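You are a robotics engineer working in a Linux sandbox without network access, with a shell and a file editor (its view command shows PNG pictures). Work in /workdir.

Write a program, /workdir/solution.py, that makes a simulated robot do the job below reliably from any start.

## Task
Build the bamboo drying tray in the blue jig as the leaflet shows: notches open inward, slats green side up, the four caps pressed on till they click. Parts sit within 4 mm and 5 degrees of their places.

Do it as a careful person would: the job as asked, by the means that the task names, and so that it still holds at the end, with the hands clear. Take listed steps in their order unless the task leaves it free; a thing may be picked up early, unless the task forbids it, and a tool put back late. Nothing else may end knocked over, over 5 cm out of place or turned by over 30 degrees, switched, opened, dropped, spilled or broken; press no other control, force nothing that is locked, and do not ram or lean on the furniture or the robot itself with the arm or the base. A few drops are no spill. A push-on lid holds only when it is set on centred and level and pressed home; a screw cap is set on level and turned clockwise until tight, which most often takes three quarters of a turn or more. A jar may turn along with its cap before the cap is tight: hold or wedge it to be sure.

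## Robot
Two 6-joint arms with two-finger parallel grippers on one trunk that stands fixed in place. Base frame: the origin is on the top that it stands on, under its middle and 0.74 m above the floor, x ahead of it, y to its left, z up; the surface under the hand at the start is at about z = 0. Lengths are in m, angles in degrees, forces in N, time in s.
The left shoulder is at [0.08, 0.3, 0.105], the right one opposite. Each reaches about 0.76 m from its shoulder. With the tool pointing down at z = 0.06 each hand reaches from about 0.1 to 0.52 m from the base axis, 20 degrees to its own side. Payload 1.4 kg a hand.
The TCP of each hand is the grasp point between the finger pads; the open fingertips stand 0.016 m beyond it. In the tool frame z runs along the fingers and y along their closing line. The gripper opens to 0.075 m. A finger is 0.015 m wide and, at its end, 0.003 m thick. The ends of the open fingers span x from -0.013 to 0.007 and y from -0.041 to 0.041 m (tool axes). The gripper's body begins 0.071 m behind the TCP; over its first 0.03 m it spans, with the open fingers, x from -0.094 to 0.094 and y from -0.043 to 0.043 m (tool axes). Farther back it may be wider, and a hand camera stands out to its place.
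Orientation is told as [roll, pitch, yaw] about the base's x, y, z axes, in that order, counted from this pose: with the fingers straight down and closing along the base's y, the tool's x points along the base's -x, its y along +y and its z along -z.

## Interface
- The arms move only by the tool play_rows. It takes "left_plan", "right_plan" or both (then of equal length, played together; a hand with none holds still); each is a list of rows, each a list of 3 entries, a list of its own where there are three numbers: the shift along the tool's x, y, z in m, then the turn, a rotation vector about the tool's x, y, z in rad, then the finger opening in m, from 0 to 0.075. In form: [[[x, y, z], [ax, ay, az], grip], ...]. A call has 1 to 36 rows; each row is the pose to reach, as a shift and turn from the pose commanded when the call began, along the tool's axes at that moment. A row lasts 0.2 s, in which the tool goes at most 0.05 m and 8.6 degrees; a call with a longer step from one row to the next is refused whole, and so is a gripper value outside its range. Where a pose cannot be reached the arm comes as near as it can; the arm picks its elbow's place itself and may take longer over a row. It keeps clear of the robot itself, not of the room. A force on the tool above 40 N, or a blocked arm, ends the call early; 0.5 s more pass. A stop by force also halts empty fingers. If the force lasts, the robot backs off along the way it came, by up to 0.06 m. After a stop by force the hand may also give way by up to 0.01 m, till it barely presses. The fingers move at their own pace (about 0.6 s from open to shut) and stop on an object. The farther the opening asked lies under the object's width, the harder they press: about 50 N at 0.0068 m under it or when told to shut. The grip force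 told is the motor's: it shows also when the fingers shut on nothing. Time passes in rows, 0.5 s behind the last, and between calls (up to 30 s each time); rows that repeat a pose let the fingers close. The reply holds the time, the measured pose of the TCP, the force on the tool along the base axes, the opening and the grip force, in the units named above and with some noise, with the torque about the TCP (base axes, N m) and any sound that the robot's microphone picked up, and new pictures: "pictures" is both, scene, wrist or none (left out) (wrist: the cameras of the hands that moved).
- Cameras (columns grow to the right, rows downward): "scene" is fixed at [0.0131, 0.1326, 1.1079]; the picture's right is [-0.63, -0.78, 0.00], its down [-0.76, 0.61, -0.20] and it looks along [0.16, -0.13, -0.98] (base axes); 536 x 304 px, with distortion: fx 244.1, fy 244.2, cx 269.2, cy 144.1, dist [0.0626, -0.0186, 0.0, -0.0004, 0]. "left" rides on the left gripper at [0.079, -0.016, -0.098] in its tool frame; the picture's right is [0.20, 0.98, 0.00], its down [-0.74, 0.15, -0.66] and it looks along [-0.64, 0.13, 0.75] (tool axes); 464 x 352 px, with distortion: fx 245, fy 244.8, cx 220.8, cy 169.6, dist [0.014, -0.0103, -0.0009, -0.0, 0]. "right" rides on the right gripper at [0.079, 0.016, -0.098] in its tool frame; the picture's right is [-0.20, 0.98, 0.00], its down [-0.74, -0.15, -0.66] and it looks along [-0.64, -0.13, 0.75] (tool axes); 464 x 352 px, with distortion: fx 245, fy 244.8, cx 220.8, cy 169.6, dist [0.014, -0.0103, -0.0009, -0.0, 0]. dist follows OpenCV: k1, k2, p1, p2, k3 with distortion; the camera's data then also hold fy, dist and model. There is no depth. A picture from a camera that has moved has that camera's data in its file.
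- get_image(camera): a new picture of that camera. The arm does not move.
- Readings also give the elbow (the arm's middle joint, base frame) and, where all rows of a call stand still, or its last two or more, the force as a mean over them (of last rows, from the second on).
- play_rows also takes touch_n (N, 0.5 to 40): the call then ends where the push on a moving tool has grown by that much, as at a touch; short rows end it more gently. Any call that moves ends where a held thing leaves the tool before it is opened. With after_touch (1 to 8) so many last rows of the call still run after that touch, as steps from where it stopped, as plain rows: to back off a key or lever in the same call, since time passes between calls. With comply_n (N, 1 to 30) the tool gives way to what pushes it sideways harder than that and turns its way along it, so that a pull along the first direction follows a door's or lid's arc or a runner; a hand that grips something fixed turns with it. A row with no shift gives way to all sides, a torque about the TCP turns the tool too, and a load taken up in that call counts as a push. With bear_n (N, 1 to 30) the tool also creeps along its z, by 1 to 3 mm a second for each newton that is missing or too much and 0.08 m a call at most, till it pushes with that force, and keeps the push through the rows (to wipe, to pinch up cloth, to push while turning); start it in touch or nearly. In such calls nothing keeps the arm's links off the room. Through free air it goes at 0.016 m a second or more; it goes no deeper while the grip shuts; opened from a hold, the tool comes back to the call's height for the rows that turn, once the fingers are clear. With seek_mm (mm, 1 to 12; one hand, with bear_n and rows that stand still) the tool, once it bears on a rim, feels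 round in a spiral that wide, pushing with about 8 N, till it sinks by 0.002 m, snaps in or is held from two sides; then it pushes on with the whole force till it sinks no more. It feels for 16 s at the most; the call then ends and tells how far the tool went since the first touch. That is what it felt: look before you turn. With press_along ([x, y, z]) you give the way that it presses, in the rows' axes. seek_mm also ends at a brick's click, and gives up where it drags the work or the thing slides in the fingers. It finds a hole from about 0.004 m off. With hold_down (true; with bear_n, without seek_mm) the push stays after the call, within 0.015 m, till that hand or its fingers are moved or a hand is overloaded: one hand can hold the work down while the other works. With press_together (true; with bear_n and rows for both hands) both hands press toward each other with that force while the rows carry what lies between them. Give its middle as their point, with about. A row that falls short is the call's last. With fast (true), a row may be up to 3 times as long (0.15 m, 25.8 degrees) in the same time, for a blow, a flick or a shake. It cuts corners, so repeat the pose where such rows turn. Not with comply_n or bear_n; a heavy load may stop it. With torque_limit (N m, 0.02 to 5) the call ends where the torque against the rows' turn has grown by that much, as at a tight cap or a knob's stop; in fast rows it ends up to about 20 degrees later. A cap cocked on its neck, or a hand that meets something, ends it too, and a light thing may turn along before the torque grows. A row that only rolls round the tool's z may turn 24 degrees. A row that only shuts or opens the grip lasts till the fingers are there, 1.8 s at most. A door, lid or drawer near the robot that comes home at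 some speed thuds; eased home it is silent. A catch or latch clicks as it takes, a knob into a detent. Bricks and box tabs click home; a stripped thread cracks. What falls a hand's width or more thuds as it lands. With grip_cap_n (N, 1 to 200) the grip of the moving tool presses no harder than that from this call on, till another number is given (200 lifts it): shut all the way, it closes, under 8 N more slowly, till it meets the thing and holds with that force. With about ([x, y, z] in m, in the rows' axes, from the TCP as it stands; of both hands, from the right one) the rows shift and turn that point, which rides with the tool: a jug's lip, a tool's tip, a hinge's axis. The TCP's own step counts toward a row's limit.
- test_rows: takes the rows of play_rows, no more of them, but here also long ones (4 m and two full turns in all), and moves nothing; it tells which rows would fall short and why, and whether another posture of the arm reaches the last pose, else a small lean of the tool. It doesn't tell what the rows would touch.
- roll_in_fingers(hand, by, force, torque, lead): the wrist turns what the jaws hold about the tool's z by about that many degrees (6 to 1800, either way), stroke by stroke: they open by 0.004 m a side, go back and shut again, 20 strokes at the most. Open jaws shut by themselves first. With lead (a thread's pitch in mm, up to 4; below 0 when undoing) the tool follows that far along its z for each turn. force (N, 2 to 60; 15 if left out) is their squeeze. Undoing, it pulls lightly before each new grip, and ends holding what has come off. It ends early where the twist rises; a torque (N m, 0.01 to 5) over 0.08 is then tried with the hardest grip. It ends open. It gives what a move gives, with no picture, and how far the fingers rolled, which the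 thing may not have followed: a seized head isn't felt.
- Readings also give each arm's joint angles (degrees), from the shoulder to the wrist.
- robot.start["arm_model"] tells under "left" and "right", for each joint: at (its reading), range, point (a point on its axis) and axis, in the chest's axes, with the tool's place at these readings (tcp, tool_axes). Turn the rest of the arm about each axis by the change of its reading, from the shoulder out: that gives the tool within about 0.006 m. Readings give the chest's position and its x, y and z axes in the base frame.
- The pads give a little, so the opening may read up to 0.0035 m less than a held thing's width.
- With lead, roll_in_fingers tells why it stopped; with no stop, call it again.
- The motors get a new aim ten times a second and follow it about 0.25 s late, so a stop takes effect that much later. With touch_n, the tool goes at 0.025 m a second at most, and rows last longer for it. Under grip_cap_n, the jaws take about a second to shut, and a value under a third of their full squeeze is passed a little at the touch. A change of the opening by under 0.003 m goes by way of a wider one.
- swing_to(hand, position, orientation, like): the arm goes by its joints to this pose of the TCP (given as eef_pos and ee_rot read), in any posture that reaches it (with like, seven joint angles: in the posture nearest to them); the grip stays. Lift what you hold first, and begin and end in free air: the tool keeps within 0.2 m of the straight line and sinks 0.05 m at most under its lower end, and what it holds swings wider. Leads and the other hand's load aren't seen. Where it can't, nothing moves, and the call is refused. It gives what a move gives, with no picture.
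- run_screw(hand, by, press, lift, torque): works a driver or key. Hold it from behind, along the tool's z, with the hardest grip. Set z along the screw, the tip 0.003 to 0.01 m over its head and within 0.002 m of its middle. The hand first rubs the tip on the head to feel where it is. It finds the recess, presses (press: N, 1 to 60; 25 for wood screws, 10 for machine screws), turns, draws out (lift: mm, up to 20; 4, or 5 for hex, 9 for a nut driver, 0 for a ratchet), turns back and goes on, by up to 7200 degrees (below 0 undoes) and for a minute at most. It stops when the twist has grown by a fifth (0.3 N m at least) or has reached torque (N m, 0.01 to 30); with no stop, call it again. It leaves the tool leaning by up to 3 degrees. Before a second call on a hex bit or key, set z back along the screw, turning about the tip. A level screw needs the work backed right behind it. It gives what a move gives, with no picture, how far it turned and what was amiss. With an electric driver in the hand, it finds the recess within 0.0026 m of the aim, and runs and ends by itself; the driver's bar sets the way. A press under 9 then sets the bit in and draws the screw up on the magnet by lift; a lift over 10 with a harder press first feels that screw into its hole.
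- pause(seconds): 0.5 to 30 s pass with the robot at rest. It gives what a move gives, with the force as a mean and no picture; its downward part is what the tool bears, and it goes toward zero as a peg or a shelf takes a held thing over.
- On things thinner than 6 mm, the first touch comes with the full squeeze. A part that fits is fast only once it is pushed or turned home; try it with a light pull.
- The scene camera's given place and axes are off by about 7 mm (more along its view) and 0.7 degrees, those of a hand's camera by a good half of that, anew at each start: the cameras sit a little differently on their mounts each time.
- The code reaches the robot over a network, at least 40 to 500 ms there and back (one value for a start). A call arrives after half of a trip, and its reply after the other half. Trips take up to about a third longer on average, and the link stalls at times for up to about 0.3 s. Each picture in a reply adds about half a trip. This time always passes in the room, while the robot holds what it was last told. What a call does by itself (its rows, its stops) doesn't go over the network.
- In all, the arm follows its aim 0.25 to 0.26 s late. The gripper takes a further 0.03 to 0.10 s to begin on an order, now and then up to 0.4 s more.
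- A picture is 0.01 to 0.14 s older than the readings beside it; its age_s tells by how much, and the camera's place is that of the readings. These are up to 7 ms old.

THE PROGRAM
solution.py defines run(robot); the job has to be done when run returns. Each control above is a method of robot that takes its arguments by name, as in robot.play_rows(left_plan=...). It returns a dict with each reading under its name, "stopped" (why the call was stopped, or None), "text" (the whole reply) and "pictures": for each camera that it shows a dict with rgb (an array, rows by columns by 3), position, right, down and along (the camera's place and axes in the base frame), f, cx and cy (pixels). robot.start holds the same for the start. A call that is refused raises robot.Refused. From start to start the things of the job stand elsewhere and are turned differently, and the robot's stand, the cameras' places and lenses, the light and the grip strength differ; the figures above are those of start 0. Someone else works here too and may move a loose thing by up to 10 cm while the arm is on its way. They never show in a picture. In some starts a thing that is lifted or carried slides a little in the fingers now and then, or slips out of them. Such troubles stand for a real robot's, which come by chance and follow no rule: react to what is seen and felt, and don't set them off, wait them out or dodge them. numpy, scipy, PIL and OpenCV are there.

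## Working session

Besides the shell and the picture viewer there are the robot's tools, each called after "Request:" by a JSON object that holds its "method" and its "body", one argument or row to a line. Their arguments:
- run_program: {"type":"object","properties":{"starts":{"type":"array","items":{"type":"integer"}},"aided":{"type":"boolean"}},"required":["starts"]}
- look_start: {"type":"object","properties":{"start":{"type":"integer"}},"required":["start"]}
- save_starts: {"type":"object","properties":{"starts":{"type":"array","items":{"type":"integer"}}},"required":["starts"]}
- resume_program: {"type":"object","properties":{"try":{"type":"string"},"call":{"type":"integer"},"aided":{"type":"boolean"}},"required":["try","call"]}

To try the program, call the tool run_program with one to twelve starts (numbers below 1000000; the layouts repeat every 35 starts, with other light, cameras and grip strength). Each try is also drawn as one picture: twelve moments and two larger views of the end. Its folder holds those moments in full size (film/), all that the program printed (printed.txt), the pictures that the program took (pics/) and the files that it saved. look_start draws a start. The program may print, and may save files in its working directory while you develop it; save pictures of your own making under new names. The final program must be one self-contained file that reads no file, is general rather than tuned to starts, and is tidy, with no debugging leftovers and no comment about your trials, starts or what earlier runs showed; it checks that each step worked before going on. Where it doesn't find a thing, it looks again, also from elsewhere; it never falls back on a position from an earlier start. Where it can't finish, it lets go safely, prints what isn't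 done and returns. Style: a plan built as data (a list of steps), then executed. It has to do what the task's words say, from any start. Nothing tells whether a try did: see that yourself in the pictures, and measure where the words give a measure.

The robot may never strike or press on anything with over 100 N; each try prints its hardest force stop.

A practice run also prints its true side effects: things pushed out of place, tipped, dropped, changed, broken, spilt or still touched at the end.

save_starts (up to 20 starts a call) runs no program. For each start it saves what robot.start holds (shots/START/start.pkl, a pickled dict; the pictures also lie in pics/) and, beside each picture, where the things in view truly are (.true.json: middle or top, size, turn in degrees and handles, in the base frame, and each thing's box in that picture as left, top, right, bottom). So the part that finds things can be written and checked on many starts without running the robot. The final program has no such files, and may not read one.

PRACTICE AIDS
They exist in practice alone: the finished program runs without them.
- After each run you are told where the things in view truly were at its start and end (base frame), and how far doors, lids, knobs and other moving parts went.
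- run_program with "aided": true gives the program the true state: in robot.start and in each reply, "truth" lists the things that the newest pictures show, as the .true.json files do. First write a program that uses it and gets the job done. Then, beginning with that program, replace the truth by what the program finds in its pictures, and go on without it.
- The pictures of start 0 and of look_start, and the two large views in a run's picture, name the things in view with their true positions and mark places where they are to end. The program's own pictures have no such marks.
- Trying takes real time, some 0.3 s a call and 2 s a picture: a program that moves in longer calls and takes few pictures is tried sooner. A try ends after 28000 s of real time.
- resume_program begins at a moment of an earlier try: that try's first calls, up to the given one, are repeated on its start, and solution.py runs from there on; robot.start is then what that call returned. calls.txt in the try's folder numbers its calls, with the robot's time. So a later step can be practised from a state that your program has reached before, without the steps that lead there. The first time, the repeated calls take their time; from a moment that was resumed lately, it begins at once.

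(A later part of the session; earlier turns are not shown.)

```bash
cd /workdir; cat src/c_picture.py src/e_chart.py; cat dev/kin.py | sed -n 1,70p; ls runs; ls start0 start0/pics
```

```text
# ---------------------------------------------------------------- pictures

def colours(rgb):
    return np.log(rgb + 6.0) @ np.array([[0.3, 0.5, 0.2], [1, -1, 0], [0.5, 0.5, -1]]).T


def shaded(paint, facing):
    """The colour of a face, given its normal's z."""
    return PAINT[paint] - (0.72 * (1 - np.abs(facing)) * (paint < HOLE))[..., None] * [1, 0, 0]


def unlike(seen, expected, glare=0.0):
    """How far colours are from the expected ones, against their usual spread, if so much glare may wash them out."""
    off, way = (seen - expected) / COLOUR_SPREAD, GLARE / COLOUR_SPREAD
    return np.linalg.norm(off - np.clip(off @ way / (way @ way), 0, glare)[..., None] * way, axis=-1)


class Picture:
    """A picture with its lens and the place of its camera."""

    def __init__(self, data):
        self.image = cv2.GaussianBlur(np.asarray(data["rgb"], np.float32), (0, 0), 0.5)
        self.size = np.array(self.image.shape[1::-1])
        self.focal = np.array([data["f"], data.get("fy", data["f"])])
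        self.centre = np.array([data["cx"], data["cy"]])
        self.lens = np.array(data.get("dist", np.zeros(5)), float)
        u, _, v = np.linalg.svd(np.array([data["right"], data["down"], data["along"]], float).T)
        self.pose = pose(data["position"], u @ v)
        self.tint = np.zeros(3)

    def distort(self, x):
        k1, k2, p1, p2, k3 = self.lens
        a, b = x[..., :1], x[..., 1:]
        r2 = np.minimum(a * a + b * b, 2.5)
        skew = np.concatenate([2 * p1 * a * b + p2 * (r2 + 2 * a * a), p1 * (r2 + 2 * b * b) + 2 * p2 * a * b], -1)
        return x * (1 + r2 * (k1 + r2 * (k2 + r2 * k3))) + skew

    def local(self, points):
        return (points - self.pose[:3, 3]) @ self.pose[:3, :3]

    def pixels(self, local):
        return self.distort(local[..., :2] / np.maximum(local[..., 2:], 1e-3)) * self.focal + self.centre

    def rays(self, pixels):
        x = seen = (pixels - self.centre) / self.focal
        for _ in range(5):
            x = x + seen - self.distort(x)
        return np.concatenate([x, np.ones_like(x[..., :1])], -1)

    def sample(self, pixels):
        return cv2.remap(self.image, pixels.astype(np.float32), None, cv2.INTER_LINEAR, borderMode=cv2.BORDER_REPLICATE)

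    def cast(self, bodies, rays):
        """What each ray meets: the inverse of its depth, its paint, its normal's z and the body's number."""
        to_camera, axes = inverse(self.pose), self.pose[:3, :3]
        near = np.maximum(-(rays @ axes[2]) / self.pose[2, 3], 0)
        paint, facing, who = np.full(len(rays), TABLE), np.ones(len(rays)), np.full(len(rays), -1)
        x, y = rays[:, 0].copy(), rays[:, 1].copy()
        for number, (shape, T) in enumerate(bodies):
            M = to_camera @ T
            for solid in shape.solids:
                corners = apply(M, solid.corners)
                if corners[:, 2].max() < 0.01:
                    continue
                i = np.arange(len(rays))
                if corners[:, 2].min() > 0.01:
                    outline = corners[:, :2] / corners[:, 2:]
                    low, high = outline.min(0), outline.max(0)
                    i = i[(x > low[0]) & (x < high[0]) & (y > low[1]) & (y < high[1])]
                normals = solid.planes[:, :3] @ M[:3, :3].T
                reach = normals @ M[:3, 3] - solid.planes[:, 3]
                front = reach < 0
                if not len(i) or not front.any():
                    continue
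                crossing = rays[i] @ (normals / reach[:, None]).T
                entry = crossing[:, front].min(1)
                hit = (entry > crossing[:, ~front].max(1)) & (entry > near[i] - 1e-9)
                i = i[hit]
                near[i], paint[i], who[i] = entry[hit], solid.paint, number
                facing[i] = (normals[front] @ axes[2])[crossing[hit][:, front].argmin(1)]
        return near, paint, facing, who

    def balance(self, bodies):
        """Estimates the colour cast from what ought to be in view."""
        pixels = np.mgrid[6:self.size[0]:12, 6:self.size[1]:12].reshape(2, -1).T.astype(float)
        near, paint, _, _ = self.cast(bodies, self.rays(pixels))
        off = colours(self.sample(pixels[None])[0]) - PAINT[paint]
        usable = (paint != HAND) & (near > np.median(near[paint != HAND]) * 0.7)
        for width in (0.35, 0.2, 0.12):
            close = usable & (np.abs(off - self.tint)[:, 1:].max(1) < width)
            if close.sum() > 15:
                self.tint = np.median(off[close], 0)

    def shows(self, bodies, number):
        """Where this body would change the picture's colour: the share that does have its colour."""
        shape, T = bodies[number]
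        pixels = self.pixels(self.local(apply(T, shape.inside)))
        pixels = pixels[((pixels > 0) & (pixels < self.size - 1)).all(1)]
        if not len(pixels):
            return 0.0
        rays, seen = self.rays(pixels), colours(self.sample(pixels[None])[0]) - self.tint
        new, old = (shaded(*self.cast(some, rays)[1:3]) for some in (bodies, bodies[:number] + bodies[number + 1:]))
        off_new, off_old = unlike(seen, new, 1.0), unlike(seen, old)
        telling = (unlike(new, old) > 2) | (off_new > 4)
        return ((off_new < np.minimum(off_old, 4))[telling].sum() + 4) / (telling.sum() + 8)


class Edges:
    """Samples of the edges that some bodies ought to show, and the like edges that the picture has nearby."""

    def __init__(self, picture, bodies, wanted):
        self.picture = picture
        rows = np.vstack([self.outline(number, *bodies[number]) for number in wanted])
        body, local, normal = rows[:, 0].astype(int), rows[:, 4:7], rows[:, 9:]
        rays, aside = local / local[:, 2:], np.c_[normal / picture.focal, np.zeros(len(rows))]
        probes = picture.cast(bodies, np.vstack([rays + s * aside for s in (-0.25, 0.25, -1.6, 1.6)]))
        near, paint, facing, who = (a.reshape(4, -1) for a in probes)
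        depth = 1 / np.maximum(near, 1e-3)
        expected = shaded(paint, facing) - (depth > local[:, 2] * 1.02 + 3 * MM)[..., None] * [0.2, 0, 0]
        contrast, flank_a, flank_b = np.linalg.norm((expected[[1, 2, 3]] - expected[[0, 0, 1]]) * [1, 3, 3], axis=2)
        own = (who[:2] == body).any(0) & (np.abs(depth[:2].min(0) - local[:, 2]) < 0.4 * MM + 0.012 * local[:, 2])
        finger = np.array([shape.solids[0].paint == HAND for shape, _ in bodies])[body]
        keep = own & (contrast > 0.17) & (flank_a + flank_b < 0.35 * contrast) & (local[:, 2] < 0.5)
        keep &= np.where(finger, rows[:, 3] > -0.0628, (paint != HAND).all(0))
        self.body, self.point, self.pixel, self.normal = body[keep], rows[keep, 1:4], rows[keep, 7:9], normal[keep]
        self.paint, self.expected = paint[:2, keep], expected[:2, keep]
        self.place = self.quality = None

    def outline(self, number, shape, T):
        picture, samples = self.picture, shape.samples
        M = inverse(picture.pose) @ T
        local, to_eye = apply(M, samples[:, :3]), inverse(M)[:3, 3] - samples[:, :3]
        front1, front2 = (samples[:, 6:9] * to_eye).sum(1) > 0, (samples[:, 9:] * to_eye).sum(1) > 0
        sharp = (samples[:, 6:9] * samples[:, 9:]).sum(1) < 0.8
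        pixel = picture.pixels(local)
        i = np.flatnonzero(((front1 != front2) | (front1 & front2 & sharp)) & (local[:, 2] > 0.03)
                           & (pixel > 3).all(1) & (pixel < picture.size - 4).all(1))
        along = picture.pixels(local[i] + samples[i, 3:6] @ M[:3, :3].T) - pixel[i]
        length = np.linalg.norm(along, axis=1) + 1e-9
        spaced = np.diff(np.floor(np.cumsum(np.minimum(length / 2.5, 1))), prepend=0) > 0
        i, along = i[spaced], along[spaced] / length[spaced, None]
        return np.c_[np.full(len(i), number), samples[i, :3], local[i], pixel[i], -along[:, 1], along[:, 0]]

    def search(self, reach):
        """Finds the best few edges across each sample, judged by the colours on their two sides."""
        offsets = np.arange(-reach - 3, reach + 3.01, 0.5)
        line = self.pixel[:, None] + offsets[:, None] * self.normal[:, None]
        along = (self.normal[:, ::-1] * [1, -1])[:, None]
        rgb = sum(self.picture.sample(line + a * along) for a in (-1, 0, 1)) / 3
        slope = rgb[:, 7:-5] - rgb[:, 5:-7]
        grey = slope.mean(2, keepdims=True)
        strength = np.sqrt(grey[..., 0] ** 2 + 3 * ((slope - grey) ** 2).sum(2))
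        sides = colours((rgb[:, 1:-11] + rgb[:, 3:-9]) / 2), colours((rgb[:, 9:-3] + rgb[:, 11:-1]) / 2)
        dim = [1 + 1200 * np.exp(-2 * side[..., 0]) for side in sides]
        wanted, found = (self.expected[1] - self.expected[0])[:, None], sides[1] - sides[0]
        lack = np.abs(wanted[..., 0]) - found[..., 0] * np.sign(wanted[..., 0])
        cost = (lack / np.where(lack > 0, 0.5, 1.5)) ** 2 + ((found - wanted)[..., 1:] ** 2).sum(2) / (
            (0.05 + 0.3 * np.linalg.norm(wanted[..., 1:], axis=2)) * np.maximum(*dim)) ** 2
        cost += 6 * ((self.paint[0] == self.paint[1])[:, None] & (found[..., 0] * wanted[..., 0] < 0))
        finger = (self.paint == HAND).any(0)
        cost[finger] = (np.minimum(found[..., 0] * np.sign(wanted[..., 0]) - 0.3, 0)[finger] / 0.3) ** 2
        for side, expected, paint, slack in zip(sides, self.expected, self.paint, dim):
            off = (((side - self.picture.tint - expected[:, None])[..., 1:] / [0.09, 0.16]) ** 2).sum(2) / slack ** 2
            cost += np.minimum(off, np.select([paint == TABLE, paint == HOLE], [3 * ~finger, 2], 9)[:, None])
        peak = np.pad((strength[:, 1:-1] > strength[:, :-2]) & (strength[:, 1:-1] >= strength[:, 2:]), ((0, 0), (1, 1)))
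        relative = strength / (rgb[:, 6:-6].mean(2) + 15)
        quality = peak * np.exp(-cost / 4) * relative ** 2 / (relative ** 2 + 0.06 ** 2)
        i, j = np.arange(len(quality))[:, None], np.argsort(-quality, axis=1)[:, :5].clip(1, quality.shape[1] - 2)
        a, b, c = strength[i, j - 1], strength[i, j], strength[i, j + 1]
        self.place = offsets[6:-6][j] + np.clip(0.25 * (a - c) / np.minimum(a - 2 * b + c, -1e-6), -0.5, 0.5)
        self.quality = quality[i, j]

    def measure(self, bodies):
        """How far each sample has moved across its edge (pixels), and how that changes with its body's twist."""
        T = np.array([T for _, T in bodies])[self.body]
        world = apply(T, self.point[:, None])[:, 0]
        local, scale = self.picture.local(world), self.normal * self.picture.focal
        gain = np.c_[scale, -(scale * local[:, :2]).sum(1) / local[:, 2]] / local[:, 2:] @ self.picture.pose[:3, :3].T
        return ((self.picture.pixels(local) - self.pixel) * self.normal).sum(1), np.c_[gain, np.cross(world, gain)]

    def match(self, moved, blur):
        """The way to the matching edge, and how likely it is that there is one."""
        gap = self.place - moved[:, None]
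        weight = self.quality * np.exp(-0.5 * (gap / blur[:, None]) ** 2)
        total = weight.sum(1)
        return (weight * gap).sum(1) / (total + 1e-12), total / (total + 0.04)


# ---------------------------------------------------------------- the table seen from above

CELL, CHART_HEIGHT = 2 * MM, 0.011
CORNER, CELLS = np.array([-0.46, -0.64]), (480, 720)
GRID = np.dstack([*(np.indices(CELLS) * CELL + CORNER[:, None, None]), np.full(CELLS, CHART_HEIGHT)])


def cells_of(points):
    index = np.rint((points[..., :2] - CORNER) / CELL).astype(int)
    return index[..., 0].clip(0, CELLS[0] - 1), index[..., 1].clip(0, CELLS[1] - 1)


def cover(image, points, value):
    """Fills the outline of these points, as seen from above."""
    corners = np.rint((points[:, :2] - CORNER)[:, ::-1] / CELL * 16).astype(np.int32)
    cv2.fillConvexPoly(image, cv2.convexHull(corners), value, shift=4)


def grown(image, by):
    return cv2.dilate(image, cv2.getStructuringElement(cv2.MORPH_ELLIPSE, (2 * round(by / CELL) + 1,) * 2))


def sharpness(picture, clear, cameras, points):
    """Pixels per millimetre with which a camera at these poses sees table points; zero where it does not."""
    local = (points - cameras[..., None, :3, 3]) @ cameras[..., :3, :3]
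    pixels = picture.pixels(local)
    u, v = np.moveaxis(np.clip(pixels, 0, picture.size - 1).astype(int), -1, 0)
    seen = (local[..., 2] > 0.02) & (pixels > 2).all(-1) & (pixels < picture.size - 3).all(-1) & clear[v, u]
    return seen * picture.focal[0] * MM * cameras[..., None, 2, 3] / (local ** 2).sum(-1), pixels


def past_fingers(picture, bodies):
    """The pixels of a hand's picture that show the room rather than the hand."""
    pixels = np.mgrid[0:picture.size[1]:4, 0:picture.size[0]:4][::-1].reshape(2, -1).T + 1.5
    hand = (picture.cast(bodies, picture.rays(pixels))[3] >= 0) | (pixels[:, 1] > picture.centre[1] + 95)
    hand = cv2.dilate(hand.reshape(-(-picture.size[1] // 4), -1).astype(np.uint8), np.ones((3, 3)))
    return cv2.resize(hand, picture.size, interpolation=cv2.INTER_NEAREST) == 0


def past_robot(picture, arms, own=None):
    """The pixels that the trunk and the arms do not hide; of the camera's own arm, the upper arm counts."""
    hidden = np.zeros(picture.size[::-1], np.uint8)
    for arm in arms:
        tool, points, _ = forward(arm.side, arm.q)
        chain = np.vstack([points[0] * [1, 1, 0], points[1:5], apply(tool, [[-0.03, 0, -0.06], [0.07, 0, -0.1]])])
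        for chain, radius in ((chain[:3], 0.05), (chain[2:] if arm is not own else TRUNK, 0.07), (TRUNK, 0.055)):
            spots = picture.local(apply(arm.base_pose(), np.linspace(chain[:-1], chain[1:], 20).reshape(-1, 3)))
            spots = spots[spots[:, 2] > 0.4 * np.linalg.norm(spots, axis=1)]
            for pixel, depth in zip(picture.pixels(spots), spots[:, 2]):
                cv2.circle(hidden, pixel.astype(int), int(radius * picture.focal[0] / depth), 1, -1)
    return hidden == 0


class Chart:
    """The colours at some height over the table, cell by cell, each from the picture that shows it best."""

    def __init__(self, level=0.0):
        self.colour, self.sharp, self.level = np.zeros((*CELLS, 3), np.float32), np.zeros(CELLS, np.float32), level

    def add(self, picture, clear):
        sharp, pixels = sharpness(picture, clear, picture.pose, GRID.reshape(-1, 3) + self.level * UP)
        sharp = sharp.reshape(CELLS)
        colour = colours(picture.sample(pixels.reshape(*CELLS, 2))) - PAINT[TABLE] - picture.tint
        near = (sharp > 0.15) & (np.abs(GRID[..., :2]) < [0.3, 0.45]).all(-1)
        for width in (0.25, 0.12):
            table = near & (np.abs(colour[..., 1:]).max(-1) < width)
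            if table.sum() > 500:
                colour -= np.median(colour[table], 0)
        table = ((sharp > 0) & (np.abs(colour[..., 1:]).max(-1) < 0.09)).astype(np.float32)
        light, share = (cv2.blur(a, (41, 41)) for a in (table * colour[..., 0], table))
        colour[..., 0] -= light / (share + 0.02)
        better = sharp > np.maximum(self.sharp, 0.1)
        self.colour[better], self.sharp[better] = colour[better], sharp[better]

    def likeness(self, paint):
        """From 0 to 1: how much more a cell looks like this paint than like the table or any other."""
        like = {p: (1 + unlike(self.colour, PAINT[p] - PAINT[TABLE], 0.6 * (p != TABLE)) ** 2 / 3) ** -3
                for p in (TABLE, BLUE, BROWN, WOOD, GREEN)}
        return (like[paint] / (sum(like.values()) + 0.002) * (self.sharp > 0)).astype(np.float32)

    def bare(self):
        """Where there is nothing but table, also close by."""
        plain = (self.sharp > 0) & (np.abs(self.colour + [0.1, 0, 0]) < [0.37, 0.09, 0.14]).all(-1)
        return grown(cv2.medianBlur((~plain).astype(np.uint8), 5), 4 * MM) == 0

    def foreign(self):
        """A guess at the height of the pale things that are no part of the job: steep from their rims inward."""
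        light, red, yellow = np.moveaxis(self.colour, -1, 0)
        pale = (self.sharp > 0) & (light > 0.35) & (yellow < -0.12) & (red > -0.28)
        pale &= (np.abs(GRID[..., :2]) > [0.2, 0.3]).any(-1) & (GRID[..., 0] > -0.2)
        pale = (cv2.blur(pale.astype(np.float32), (9, 9)) > 0.4).astype(np.uint8)
        for outline in cv2.findContours(grown(pale, 0.02), cv2.RETR_EXTERNAL, cv2.CHAIN_APPROX_SIMPLE)[0]:
            cv2.drawContours(pale, [outline], 0, 1, -1)
        depth = cv2.distanceTransform(pale, cv2.DIST_L2, 3) * CELL - 0.02
        return np.where(depth > 0, np.minimum(0.03 + 3 * depth, 0.3), 0).astype(np.float32)

    def find(self, form, known=(), centre=(0, 0), radius=1.0):
        """Places round this point that look like a part of this form, the likeliest first."""
        like, unseen = self.likeness(form.paint), (self.sharp == 0).astype(np.float32)
        for part in known:
            outline, under = apply(part.pose, part.form.corners(3 * MM)), part.pose[2, 3] < self.level or part.kind == "jig"
            if part.form.paint == form.paint or not under:
                cover(like, outline, 0.0)
                cover(unseen, outline, float(under))
        layers = like, like + 0.45 * unseen
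        length, width = np.rint(form.size[:2] / CELL).astype(int)
        best, yaws = np.zeros(CELLS, np.float32), np.zeros(CELLS)
        middle, side = ((centre - CORNER) / CELL)[::-1], int(min(2 * radius / CELL + length, 900))
        for yaw in range(0, 180, 180 if form.round else 30 if length < 20 else 3 if length < 100 else 2):
            M = cv2.getRotationMatrix2D(middle, -yaw, 1)
            M[:, 2] += side / 2 - middle
            score = fill_score(*(cv2.warpAffine(layer, M, (side, side)) for layer in layers), length, width)
            score = cv2.warpAffine(score, M, CELLS[::-1], flags=cv2.INTER_LINEAR | cv2.WARP_INVERSE_MAP)
            yaws[score > best] = yaw * DEG
            best = np.maximum(best, score)
        found = []
        while len(found) < 20 and best.max() > 0.25:
            cell = np.unravel_index(best.argmax(), CELLS)
            found.append(flat(*GRID[cell][:2], yaws[cell]))
            cover(best, apply(found[-1], form.corners() * [1.6, 2, 1]), 0.0)
        return found


def fill_score(like, hopeful, length, width):
    """How well a bar along the rows is filled in all its thirds, and not its surroundings."""
    def around(image, rows, columns, axis, distance):
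        mean = cv2.blur(image, (max(columns, 1) | 1, max(rows, 1) | 1))
        return np.roll(mean, distance, axis), mean, np.roll(mean, -distance, axis)

    thirds = around(hopeful, length // 3 - 1, width - 2, 0, length // 3)
    left, _, right = around(like, length, 3, 1, width // 2 + 4)
    front, _, back = around(like, 5, width - 2, 0, length // 2 + 5)
    inside = np.minimum(np.minimum.reduce(thirds) * 0.5 + sum(thirds) / 6, 2 * cv2.blur(like, (width | 1, length | 1)))
    return inside - 0.4 * (left + right) - 0.35 * (front + back)


import numpy as np, pickle, os
from scipy.spatial.transform import Rotation as Ro
R0=np.diag([-1.,1,-1])
def rot(rpy): return Ro.from_euler('xyz',rpy,degrees=True).as_matrix()@R0
def rpy_of(R): return Ro.from_matrix(R@R0).as_euler('xyz',degrees=True)
def T_(R,p):
    T=np.eye(4);T[:3,:3]=R;T[:3,3]=p;return T
def inv(T): return T_(T[:3,:3].T,-T[:3,:3].T@T[:3,3])
def expm(v):
    a=np.linalg.norm(v)
    if a<1e-12: return np.eye(3)
    x,y,z=v/a;K=np.array([[0,-z,y],[z,0,-x],[-y,x,0]])
    return np.eye(3)+np.sin(a)*K+(1-np.cos(a))*K@K
def logm(R): return Ro.from_matrix(R).as_rotvec()
J=[0,1,3,4,5,6]
class Kin:
    def __init__(s,start,h):
        m=start['arm_model'][h];c=np.array(start['chest position'])
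        s.q0=np.radians(np.array(m['at'])[J]);s.lim=np.radians(np.array(m['range'])[J])
        s.pt=np.array(m['point'])[J]+c;a=np.array(m['axis'])[J];s.ax=a/np.linalg.norm(a,axis=1)[:,None]
        s.T0=T_(Ro.from_matrix(np.array(m['tool_axes']).T).as_matrix(),np.array(m['tcp'])+c)
    def fk(s,q,jac=False):
        R=np.eye(3);t=np.zeros(3);P=[];A=[]
        for i in range(6):
            P.append(R@s.pt[i]+t);A.append(R@s.ax[i])
            Ri=expm(s.ax[i]*(q[i]-s.q0[i]));t=t+R@(s.pt[i]-Ri@s.pt[i]);R=R@Ri
        T=T_(R,t)@s.T0
        if not jac: return T
        P=np.array(P);A=np.array(A)
        return T,np.vstack([np.cross(A,T[:3,3]-P).T,A.T]),P,A
    def ik(s,T,q=None,n=60):
        if q is None:
            b=s.pt[0];az=np.arctan2(T[1,3]-b[1],T[0,3]-b[0])
            q=np.radians([0,25,80,70,90,0.]);q[0]=az*s.ax[0][2]
            F=s.fk(q);d=logm(F[:3,:3].T@T[:3,:3]);_,Jm,_,A=s.fk(q,True)
            q[5]=np.clip((F[:3,:3]@d)@A[5],*s.lim[5])
        q=q.copy()
        for _ in range(n):
            F,Jm,_,_=s.fk(q,True)
            e=np.r_[T[:3,3]-F[:3,3],0.2*logm(T[:3,:3]@F[:3,:3].T)];Jm[3:]*=0.2
            if np.linalg.norm(e)<1e-5:break
            d=np.linalg.solve(Jm.T@Jm+1e-4*np.eye(6),Jm.T@e);d*=min(1,0.3/np.abs(d).max())
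            q=np.clip(q+d,s.lim[:,0],s.lim[:,1])
        return q,np.linalg.norm(e)
class Rec:
    """records every call for offline study"""
    def __init__(s,robot,fn='log.pkl'):
        s.r=robot;s.start=robot.start;s.Refused=robot.Refused;s.f=open(fn,'wb');s.n=0
        pickle.dump(('start',{},dict(robot.start)),s.f)
    def note(s,name,**k):
        pickle.dump((name,k,None),s.f);s.f.flush()
    def __getattr__(s,name):
        f=getattr(s.r,name)
        def g(**k):
            r=f(**k);s.n+=1
            pickle.dump((name,k,dict(r)),s.f);s.f.flush()
            return r
        return g
def load(fn):
    out=[]
    with open(fn,'rb') as f:
        while True:
            try: out.append(pickle.load(f))
            except EOFError: return out
002_start1
004_start1
005_start1
006_start1
006_start13
006_start4
007_start1
007_start4
008_start1
009_start0
009_start20
009_start4
010_start0
010_start2
010_start4
011_start2
011_start4
012_start11
012_start2
012_start20
012_start7
013_start1
013_start10
013_start13
013_start20
013_start25
013_start3
013_start31
013_start5
014_start5
015_start5
016_start5
start0:
pics

start0/pics:
000_left.json
000_left.png
000_right.json
000_right.png
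000_scene.json
000_scene.png
```

```bash
cd /workdir; ls runs/013_start5 | head -50; grep -n "STEP 2[0-3]\|bear\|PRINT" runs/013_start1/log.txt | tail -40
```

```text
calls.txt
ckpt_00_call0_t0.0.pkl
ckpt_01_call33_t179.8.pkl
ckpt_02_call49_t276.4.pkl
ckpt_03_call64_t340.9.pkl
ckpt_04_call69_t368.8.pkl
ckpt_05_call86_t444.0.pkl
ckpt_06_call113_t565.0.pkl
ckpt_07_call117_t584.0.pkl
ckpt_08_call140_t687.8.pkl
ckpt_09_call165_t799.7.pkl
ckpt_10_call180_t869.8.pkl
ckpt_11_call194_t930.7.pkl
ckpt_12_call208_t992.6.pkl
ckpt_13_call222_t1055.5.pkl
ckpt_14_call236_t1116.6.pkl
ckpt_15_call249_t1174.4.pkl
ckpt_16_call263_t1234.9.pkl
ckpt_17_call267_t1255.7.pkl
ckpt_18_call283_t1336.9.pkl
ckpt_19_call311_t1460.3.pkl
ckpt_20_call316_t1488.6.pkl
ckpt_21_call377_t1774.0.pkl
ckpt_22_call464_t2222.5.pkl
ckpt_23_call476_t2271.2.pkl
core_used.py
film.png
log.txt
printed.txt
solution.py
424: 220   1064  1669| PRINT While trying to fit the slat at x = +0.000, y = +0.027 of the jig: the slat lies otherwise than it did
510: 259   1273  1979| PRINT While trying to fit the slat at x = +0.000, y = +0.027 of the jig: the slat does not go in
665: 325   1611  2484| PRINT While trying to fit the slat at x = +0.000, y = +0.108 of the jig: the slat lies otherwise than it did
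670: 327   1623  2501| PRINT While trying to fit the slat at x = +0.000, y = +0.108 of the jig: the slat lies otherwise than it did
673: 328   1629  2511| PRINT While trying to fit the slat at x = +0.000, y = +0.108 of the jig: the slat is not where it was
769: 370   1856  2897| PRINT While trying to fit the slat at x = +0.000, y = +0.108 of the jig: the slat does not go in
971: 438   2242  3483| STEP 20 fit the cap at x = +0.072, y = +0.132 of the jig
997: 451   2304  3591|   bear 7 [-0.5  1.2  1.6] [ 67.8 129.6  77.1] True
999: 453   2308  3598| STEP 21 fit the cap at x = +0.072, y = -0.132 of the jig
1023: 464   2356  3680|   bear 7 [0.7 0.3 1.1] [  71.1 -131.9   77.7] True
1025: 466   2360  3686| STEP 22 fit the cap at x = -0.072, y = +0.132 of the jig
1039: 474   2395  3738| PRINT While trying to fit the cap at x = -0.072, y = +0.132 of the jig: the cap does not sit in the fingers as it was taken
1075: 493   2482  3883|   bear 7 [0.9 0.6 2.3] [-70.9 133.5  76.6] True
1077: 495   2486  3890| STEP 23 fit the cap at x = -0.072, y = -0.132 of the jig
1089: 502   2523  3948| PRINT While trying to fit the cap at x = -0.072, y = -0.132 of the jig: the cap does not sit in the fingers as it was taken
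1121: 520   2605  4098|   bear 7 [0.5 0.1 1.1] [ -72.5 -132.2   75.6] True
```

```bash
cd /workdir; rm dev/cfg.json; for s in 3 5 10 13 20 25 31; do echo == $s; grep "STEP 2[0-3]\|  bear" runs/013_start$s/log.txt | cut -c1-110 | head -40; done
```

```text
== 3
 302   1387  2135| STEP 20 fit the cap at x = +0.072, y = +0.132 of the jig
 313   1436  2214|   bear 7 [ 0.9  0.2 -0.1] [ 71.7 131.9  75.7] False
 315   1440  2229|   bear 12 [ 1.4  0.1 -1.6] [ 71.6 131.6  74.2] False
 317   1445  2243|   bear 18 [ 1.3  0.3 -1.6] [ 70.8 131.5  74.1] False
 331   1526  2362|   bear 12 [ 0.7  0.6 -1.4] [ 80.7 132.7  90.7] False
 333   1530  2381|   bear 20 [ 0.7  0.6 -1.4] [111.5 137.5  37.7] False
 335   1535  2395|   bear 30 [ 0.7  0.6 -1.4] [138.8 143.2  18.3] False
 357   1663  2577|   bear 12 [-0.2 -0.2 -0.4] [ 71.  134.5  91.5] False
 359   1667  2592|   bear 20 [-0.2 -0.2 -0.4] [105.8 149.9  51. ] False
 361   1672  2607|   bear 30 [-0.2 -0.2 -0.4] [138.5 157.4  27.7] False
 363   1676  2617| STEP 21 fit the cap at x = +0.072, y = -0.132 of the jig
 373   1720  2694|   bear 7 [ 1.6 -0.4 -1.6] [  69.8 -132.2   75.1] False
 375   1724  2707|   bear 12 [ 1.6 -1.2 -1.7] [  69.3 -132.9   74.9] False
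 377   1729  2721|   bear 18 [ 1.7 -1.5 -1.3] [  68.6 -133.2   75.1] False
 390   1807  2849|   bear 12 [ 0.4 -0.1 -1.2] [  88.9 -142.8   72.6] False
 392   1812  2861|   bear 20 [ 0.4 -0.1 -1.2] [ 124.3 -156.6   44.8] False
 394   1817  2877|   bear 30 [ 0.4 -0.1 -1.2] [ 134.5 -165.5   41.5] False
 409   1897  2989|   bear 12 [ 1.  -0.5 -0.1] [  82.9 -147.4   70.4] False
 411   1901  3005|   bear 20 [ 1.  -0.5 -0.1] [  89.9 -166.4   29.3] False
 413   1906  3019|   bear 30 [ 1.  -0.5 -0.1] [  88.3 -172.7   29.5] False
 415   1910  3028| STEP 22 fit the cap at x = -0.072, y = +0.132 of the jig
 457   2164  3434|   bear 7 [ 0.6 -0.3 -1.7] [-72.3 132.3  71.9] False
 459   2169  3447|   bear 12 [ 1.3 -0.2 -2. ] [-71.9 132.2  71.5] False
 461   2173  3461|   bear 18 [ 2.4 -0.3 -2.1] [-71.3 132.   71.4] False
 476   2272  3619|   bear 12 [ 0.7  0.3 -0.6] [-74.7 132.9  91.1] False
 478   2277  3635|   bear 20 [ 0.7  0.3 -0.6] [-45.8 157.5  53.8] False
 480   2281  3649|   bear 30 [ 0.7  0.3 -0.6] [ -7.9 175.7  18.2] False
 497   2386  3800|   bear 12 [ 0.1  0.4 -1.1] [-76.  131.8  91.2] False
 499   2390  3816|   bear 20 [ 0.1  0.4 -1.1] [-47.2 153.2  57.6] False
 501   2394  3831|   bear 30 [ 0.1  0.4 -1.1] [ -9.1 168.2  27.4] False
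 503   2399  3843| STEP 23 fit the cap at x = -0.072, y = -0.132 of the jig
== 5
 316   1489  2254| STEP 20 fit the cap at x = +0.072, y = +0.132 of the jig
 328   1549  2356|   bear 7 [ 0.6 -0.2 -1.5] [ 71.8 130.2  72.8] False
 330   1553  2371|   bear 12 [ 1.   0.2 -1.6] [ 71.9 130.8  72.7] False
 332   1558  2386|   bear 18 [ 1.3  0.  -1.9] [ 71.7 131.   72.4] False
 350   1649  2501|   bear 12 [-1.8 -0.6  2.4] [ 62.7 133.9  88.2] False
 352   1654  2512|   bear 20 [-1.8 -0.6  2.4] [ 61.9 133.3  87.7] False
 354   1659  2527|   bear 30 [-1.8 -0.6  2.4] [ 93.2 107.2  63.5] False
 371   1760  2668|   bear 12 [-1.6 -0.1  7.9] [ 66.  134.1  90.1] False
 373   1765  2680|   bear 20 [-1.6 -0.1  7.9] [ 64.9 133.6  89.8] False
 375   1770  2691|   bear 30 [-1.6 -0.1  7.9] [ 64.7 133.4  89.2] False
 377   1774  2701| STEP 21 fit the cap at x = +0.072, y = -0.132 of the jig
 420   2014  3048|   bear 7 [ 0.5  1.5 -0.9] [  72.7 -129.5   74.3] False
 422   2018  3062|   bear 12 [ 0.5  1.6 -1.2] [  72.4 -129.5   74. ] False
 424   2023  3076|   bear 18 [ 0.4  0.8 -1.3] [  71.8 -130.4   73.8] False
 439   2110  3216|   bear 12 [ 1.2 -0.8 -0.8] [  83.4 -117.3   67. ] False
 441   2115  3234|   bear 20 [ 1.2 -0.8 -0.8] [ 100.9 -101.5   36. ] False
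 443   2120  3249|   bear 30 [ 1.2 -0.8 -0.8] [101.9 -92.7  36.1] False
 458   2209  3384|   bear 12 [-0.2 -0.1 -1. ] [  72.2 -130.5   91.4] False
 460   2214  3398|   bear 20 [-0.2 -0.1 -1. ] [  99.  -118.3   49.9] False
 462   2218  3411|   bear 30 [-0.2 -0.1 -1. ] [ 123.7 -103.7   19.4] False
 464   2222  3418| STEP 22 fit the cap at x = -0.072, y = +0.132 of the jig
 474   2267  3494|   bear 7 [-0.9  0.1  1.5] [-71.2 131.7  75.9] True
 476   2271  3499| STEP 23 fit the cap at x = -0.072, y = -0.132 of the jig
== 10
 381   1850  2825| STEP 20 fit the cap at x = +0.072, y = +0.132 of the jig
 393   1900  2907|   bear 7 [ 1.1 -0.3  1. ] [ 73.5 131.4  75.9] True
 395   1904  2912| STEP 21 fit the cap at x = +0.072, y = -0.132 of the jig
 407   1957  3002|   bear 7 [-0.2 -0.6  1.2] [  68.2 -133.    73.6] True
 409   1961  3007| STEP 22 fit the cap at x = -0.072, y = +0.132 of the jig
 425   2041  3154|   bear 7 [ 1.2 -0.6  1.3] [-72.7 132.2  74. ] True
 427   2044  3159| STEP 23 fit the cap at x = -0.072, y = -0.132 of the jig
 461   2203  3416|   bear 7 [ 0.9  1.9 -0.1] [ -71.  -132.4   74.6] True
== 13
 346   1595  2390| STEP 20 fit the cap at x = +0.072, y = +0.132 of the jig
 358   1652  2490|   bear 7 [-1.  -1.9 -2.8] [ 71.5 129.5  75.4] True
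 360   1656  2496| STEP 21 fit the cap at x = +0.072, y = -0.132 of the jig
 372   1706  2581|   bear 7 [ 0.9 -0.  -0.2] [  73.2 -131.4   73.9] False
 374   1711  2595|   bear 12 [ 0.8 -0.1 -0.2] [  72.7 -131.7   73.9] False
 376   1716  2610|   bear 18 [ 0.8  0.2 -0.1] [  72.1 -131.6   73.9] False
 392   1804  2732|   bear 12 [0.5 0.2 1. ] [  71.9 -130.5   92.2] False
 394   1808  2743|   bear 20 [0.5 0.2 1. ] [  71.2 -131.    92.2] False
 396   1812  2757|   bear 30 [0.5 0.2 1. ] [ 108.5 -118.    44.5] False
 410   1885  2876|   bear 12 [-1.   0.5  0.8] [  73.7 -133.    92.5] False
 412   1889  2890|   bear 20 [-1.   0.5  0.8] [  73.1 -133.3   92.4] False
 414   1894  2906|   bear 30 [-1.   0.5  0.8] [ 105.5 -123.5   40.6] False
 416   1898  2912| STEP 22 fit the cap at x = -0.072, y = +0.132 of the jig
 431   1963  3039|   bear 7 [ 0.3 -0.9  1.9] [-70.2 128.6  76.7] True
 433   1967  3045| STEP 23 fit the cap at x = -0.072, y = -0.132 of the jig
== 20
 320   1518  2307| STEP 20 fit the cap at x = +0.072, y = +0.132 of the jig
 332   1576  2410|   bear 7 [ 0.6  0.1 -1.5] [ 72.4 133.5  71.5] False
 334   1580  2424|   bear 12 [ 0.9 -0.6 -1.6] [ 72.3 133.3  71.3] False
 336   1585  2439|   bear 18 [ 0.6 -1.1 -1.9] [ 71.4 133.5  70.9] False
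 353   1679  2574|   bear 12 [ 0.4 -0.6  3.1] [ 71.5 134.4  90.5] False
 355   1684  2587|   bear 20 [ 0.4 -0.6  3.1] [ 71.  135.3  90.3] False
 357   1688  2599|   bear 30 [ 0.4 -0.6  3.1] [100.3 109.9  59.4] False
 374   1779  2723|   bear 12 [ 0.5 -0.3  2.7] [ 71.3 134.5  91. ] False
 376   1784  2735|   bear 20 [ 0.5 -0.3  2.7] [ 70.8 134.5  90.3] False
 378   1788  2748|   bear 30 [ 0.5 -0.3  2.7] [ 97.1 106.3  56.8] False
 380   1792  2758| STEP 21 fit the cap at x = +0.072, y = -0.132 of the jig
 392   1846  2854|   bear 7 [ 0.9 -0.3  1.5] [  71.1 -133.6   74.6] True
 394   1850  2859| STEP 22 fit the cap at x = -0.072, y = +0.132 of the jig
 416   1976  3059|   bear 7 [-0.8  1.3 -1.4] [-72.8 132.6  74.8] False
 418   1980  3072|   bear 12 [-0.3  1.8 -1.2] [-72.5 133.   74.9] False
 420   1985  3086|   bear 18 [ 0.7  2.5 -1.2] [-72.1 133.3  74.9] False
 437   2087  3230|   bear 12 [0.6 0.3 0.7] [-71.2 131.2  90.5] False
 439   2091  3244|   bear 20 [0.6 0.3 0.7] [-58.7 154.   60.2] False
 441   2096  3258|   bear 30 [0.6 0.3 0.7] [-45.9 186.8  28.2] False
 456   2188  3418|   bear 12 [ 0.9 -0.1  1.9] [-63.1 138.7  89.2] False
 458   2193  3432|   bear 20 [ 0.9 -0.1  1.9] [-50.4 122.4  55.5] False
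 460   2198  3447|   bear 30 [ 0.9 -0.1  1.9] [-49.9 123.   53.7] False
 462   2202  3459| STEP 23 fit the cap at x = -0.072, y = -0.132 of the jig
== 25
 457   2146  3405| STEP 20 fit the cap at x = +0.072, y = +0.132 of the jig
 471   2209  3505|   bear 7 [ 0.2  0.7 -0.3] [ 71.5 133.2  74.6] False
 473   2213  3519|   bear 12 [ 0.5  0.6 -1.6] [ 71.2 132.6  73.1] False
 475   2217  3532|   bear 18 [ 0.7  1.  -1.6] [ 70.6 132.2  73. ] False
 492   2307  3656|   bear 12 [-1.8 -0.7  2.1] [ 61.1 131.5  88.1] False
 494   2311  3671|   bear 20 [-1.8 -0.7  2.1] [ 89.3 109.5  63.7] False
 496   2315  3688|   bear 30 [-1.8 -0.7  2.1] [104.5  89.7  52.5] False
 514   2412  3825|   bear 12 [-2.  -0.2  5.7] [ 62.3 132.8  88. ] False
 516   2416  3836|   bear 20 [-2.  -0.2  5.7] [ 62.  132.9  87.6] False
 518   2421  3848|   bear 30 [-2.  -0.2  5.7] [ 61.6 132.   86.6] False
 520   2425  3858| STEP 21 fit the cap at x = +0.072, y = -0.132 of the jig
 532   2474  3943|   bear 7 [ 1.1  0.4 -1.8] [  72.1 -131.8   70.7] False
 534   2478  3957|   bear 12 [ 1.4  0.3 -1.8] [  72.1 -132.    70.6] False
 536   2482  3970|   bear 18 [ 1.6 -0.  -2. ] [  71.6 -132.4   70.3] False
== 31
 345   1554  2384| STEP 20 fit the cap at x = +0.072, y = +0.132 of the jig
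 382   1721  2658|   bear 7 [ 1.3 -0.4  1. ] [ 72.6 132.8  74.5] True
 384   1725  2664| STEP 21 fit the cap at x = +0.072, y = -0.132 of the jig
 396   1769  2732|   bear 7 [0.4 0.2 1.2] [  72.6 -131.5   77. ] True
 398   1773  2737| STEP 22 fit the cap at x = -0.072, y = +0.132 of the jig
 411   1834  2849|   bear 7 [4.3 4.7 7.9] [-69.  136.   91.1] False
 413   1838  2861|   bear 12 [ 9.8 10.4 -8. ] [-64.2 141.1  75.1] False
 415   1842  2874|   bear 18 [ 22.1  25.3 -25.1] [-53.5 154.7  57.7] False
```

```bash
cd /workdir; sed -n 395,515p runs/013_start1/log.txt | grep -v "trial\|settle" | cut -c1-190
```

```text
 205    992  1589| fit the slat at x = +0.000, y = +0.000 of the jig: fit left cost 0.0 form 0 tilt 20 at -0.026 opening 0.026 from [-0.051  0.295 -0.   ]
 206   1003  1598|    look 0.82 [0.86] 295 shows 0.99
 207   1008  1603|    look 0.78 [0.81] 344 shows 0.87
 208   1012  1606|   at grasp [ 1.6 -0.   0.9 -0.2 -0.2 -0.2]
 209   1014  1608|   width 0.0114
 210   1017  1612|    look 0.76 [0.79] 209 shows 0.61
 210   1017  1612|    in hand [-0.9  0.   0.3  0.3  0.1 -0.1]
 211   1023  1620|    look 0.86 [0.75] 205 shows 0.80
 211   1023  1620|    in hand [-0.1  0.   0.3  0.1 -0.1  0. ]
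 212   1028  1626|    look 0.84 [0.77] 209 shows 0.79
 212   1028  1626|    in hand [ 0.   0.   0.   0.1  0.1 -0. ]
 212   1028  1626|   miss [[-1.1, 0.5, 0.6], [-1.2, 0.5, -0.3]]
 214   1038  1642|    look 0.85 [0.78] 156 shows 0.80
 214   1038  1642|    in hand [ 0.  0.  0.  0.  0. -0.]
 214   1038  1642|   down -2 [[1.7, -0.6, -0.2], [1.7, -0.7, 0.2]]
 216   1042  1647|    look 0.86 [0.72] 218 shows 0.90
 216   1042  1647|   result True [[1.5, -0.5, 0.0], [1.5, -0.5, -0.0]]
 218   1049  1653|    look 0.86 [0.9] 471 shows 0.99
 218   1049  1653|   result True [[0.7, -0.2, -0.0], [0.7, -0.1, -0.0]]
 218   1049  1653| STEP 12 fit the slat at x = +0.000, y = +0.027 of the jig
 218   1049  1655| fit the slat at x = +0.000, y = +0.027 of the jig: fit left cost 0.0 form 0 tilt 20 at -0.026 opening 0.026 from [ 0.284  0.383 -0.   ]
 219   1059  1663|    look 0.89 [0.89] 294 shows 0.98
 220   1064  1669|    look 0.86 [0.19, 0.85] 220 shows 0.90
 220   1064  1669| PRINT While trying to fit the slat at x = +0.000, y = +0.027 of the jig: the slat lies otherwise than it did
 220   1064  1671| fit the slat at x = +0.000, y = +0.027 of the jig: fit left cost 0.1 form 0 tilt 20 at -0.043 opening 0.026 from [0.296 0.368 0.   ]
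 221   1070  1675|    look 0.62 [0.62, 0.6] 292 shows 0.50
 222   1076  1680|    look 0.67 [0.67] 284 shows 0.60
 223   1080  1683|   at grasp [-0.1  0.4  0.9  0.1 -0.2  0.1]
 224   1082  1685|   width 0.0118
 225   1084  1690|    look 0.75 [0.74] 156 shows 0.78
 225   1084  1690|    in hand [0.2 0.  0.6 0.2 0.2 0.3]
 226   1092  1703|    look 0.82 [0.64, 0.66, 0.66, 0.64, 0.67, 0.49, 0.42, 0.35] 154 shows 0.73
 226   1092  1703|    in hand [ 0.1  0.   0.2  0.1 -0.1 -0. ]
 227   1100  1712|    look 0.83 [0.69] 154 shows 0.83
 227   1100  1712|    in hand [-0.   0.1  0.2  0.1 -0.2 -0. ]
 227   1100  1712|   miss [[-1.2, 2.2, -2.6], [-1.2, 3.1, -2.5]]
 228   1104  1717|   miss [[0.0, 1.4, -0.6], [0.0, 1.1, -1.1]]
 229   1109  1721|   miss [[0.5, -0.1, -0.4], [0.5, -0.5, -0.1]]
 231   1118  1740|    look 0.83 [0.62, 0.64, 0.64, 0.65, 0.56, 0.46, 0.37, 0.31] 147 shows 0.77
 231   1118  1740|    in hand [ 0.1  0.  -0.   0.   0.1  0. ]
 231   1118  1740|   down -2 [[4.1, -0.9, 7.6], [4.0, -1.2, 10.4]]
 232   1126  1751|    look 0.82 [0.68] 152 shows 0.84
 232   1126  1751|    in hand [-0.   0.   0.   0.1 -0.  -0. ]
 232   1126  1751|   miss [[-0.7, -0.6, -0.4], [-0.7, -1.1, -0.5]]
 234   1136  1771|    look 0.83 [0.63, 0.63, 0.65, 0.63, 0.59, 0.48, 0.4, 0.34] 145 shows 0.78
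 234   1136  1771|    in hand [-0.1  0.   0.   0.   0.   0. ]
 234   1136  1771|   down -2 [[5.5, -0.8, 7.4], [5.4, -1.1, 10.4]]
 235   1144  1783|    look 0.82 [0.66] 159 shows 0.84
 235   1144  1783|    in hand [ 0.  0. -0.  0.  0. -0.]
 235   1144  1783|   miss [[-1.4, -1.6, 0.2], [-1.4, -2.6, -0.1]]
 236   1148  1788|   miss [[-0.4, 0.4, 0.4], [-0.5, 0.2, 0.1]]
 238   1159  1810|    look 0.83 [0.6, 0.62, 0.63, 0.6, 0.54, 0.44, 0.37, 0.31] 158 shows 0.78
 238   1159  1810|    in hand [-0.1  0.  -0.   0.   0.1  0. ]
 238   1159  1810|   down -2 [[5.2, -1.3, 7.3], [5.1, -1.1, 10.9]]
 239   1168  1821|    look 0.83 [0.69] 153 shows 0.85
 239   1168  1821|    in hand [-0.2  0.   0.   0.   0.  -0. ]
 239   1168  1821|   miss [[-2.3, 0.5, -0.6], [-2.3, 0.6, -1.3]]
 240   1173  1825|   miss [[-0.1, -1.7, -0.2], [-0.1, -2.2, 0.2]]
 241   1177  1829|   miss [[-0.3, 1.4, -0.4], [-0.3, 2.4, -0.7]]
 242   1181  1833|   miss [[0.2, -0.0, 0.6], [0.2, -0.3, 0.5]]
 244   1192  1853|    look 0.83 [0.63, 0.65, 0.65, 0.67, 0.55, 0.47, 0.38, 0.35] 148 shows 0.76
 244   1192  1853|    in hand [-0.1  0.  -0.1  0.   0.2  0. ]
 244   1192  1853|   down -2 [[7.4, -0.8, 7.2], [7.3, -0.7, 11.1]]
 245   1200  1865|    look 0.82 [0.68] 154 shows 0.83
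 245   1200  1865|    in hand [-0.  0.  0.  0.  0.  0.]
 245   1200  1865|   miss [[-1.7, -1.7, 0.4], [-1.7, -2.5, 0.0]]
 246   1205  1871|   miss [[-0.0, 1.2, -0.4], [-0.1, 1.5, -0.7]]
 247   1209  1876|   miss [[0.6, -0.4, -1.4], [0.6, -0.3, -1.4]]
 249   1220  1897|    look 0.82 [0.61, 0.63, 0.63, 0.63, 0.48, 0.43, 0.38, 0.3] 144 shows 0.74
 249   1220  1897|    in hand [-0.1 -0.  -0.   0.   0.1  0. ]
 249   1220  1897|   down -2 [[7.4, -1.0, 7.2], [7.4, -1.0, 10.9]]
 250   1228  1910|    look 0.82 [0.67] 148 shows 0.82
 250   1228  1910|    in hand [-0.1 -0.   0.   0.   0.1 -0. ]
 250   1228  1910|   miss [[-2.0, -1.3, 1.0], [-2.0, -2.5, 0.5]]
 251   1233  1915|   miss [[-0.4, -0.0, -0.2], [-0.4, -0.3, -0.4]]
 253   1245  1935|    look 0.83 [0.64, 0.64, 0.65, 0.63, 0.51, 0.45, 0.39, 0.34] 147 shows 0.75
 253   1245  1935|    in hand [ 0.   0.  -0.   0.   0.1  0. ]
 253   1245  1935|   down -2 [[9.1, -1.3, 7.1], [9.0, -0.9, 11.6]]
 256   1263  1965|    look 0.70 [0.73] 149 shows 0.87
 256   1263  1965|    in hand [ 0.  -0.  -0.2 -0.   0.3  0. ]
 257   1268  1973|    look 0.69 [0.73] 151 shows 0.87
 257   1268  1973|    in hand [-0.1 -0.  -0.1  0.   0.2 -0. ]
 257   1268  1973|   laid [[1.7, -2.2, 0.3], [1.8, -2.1, 1.6]]
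 259   1273  1979|    look 0.75 [0.72] 253 shows 0.68
 259   1273  1979| PRINT While trying to fit the slat at x = +0.000, y = +0.027 of the jig: the slat does not go in
 267   1316  2089|   FOUND
```

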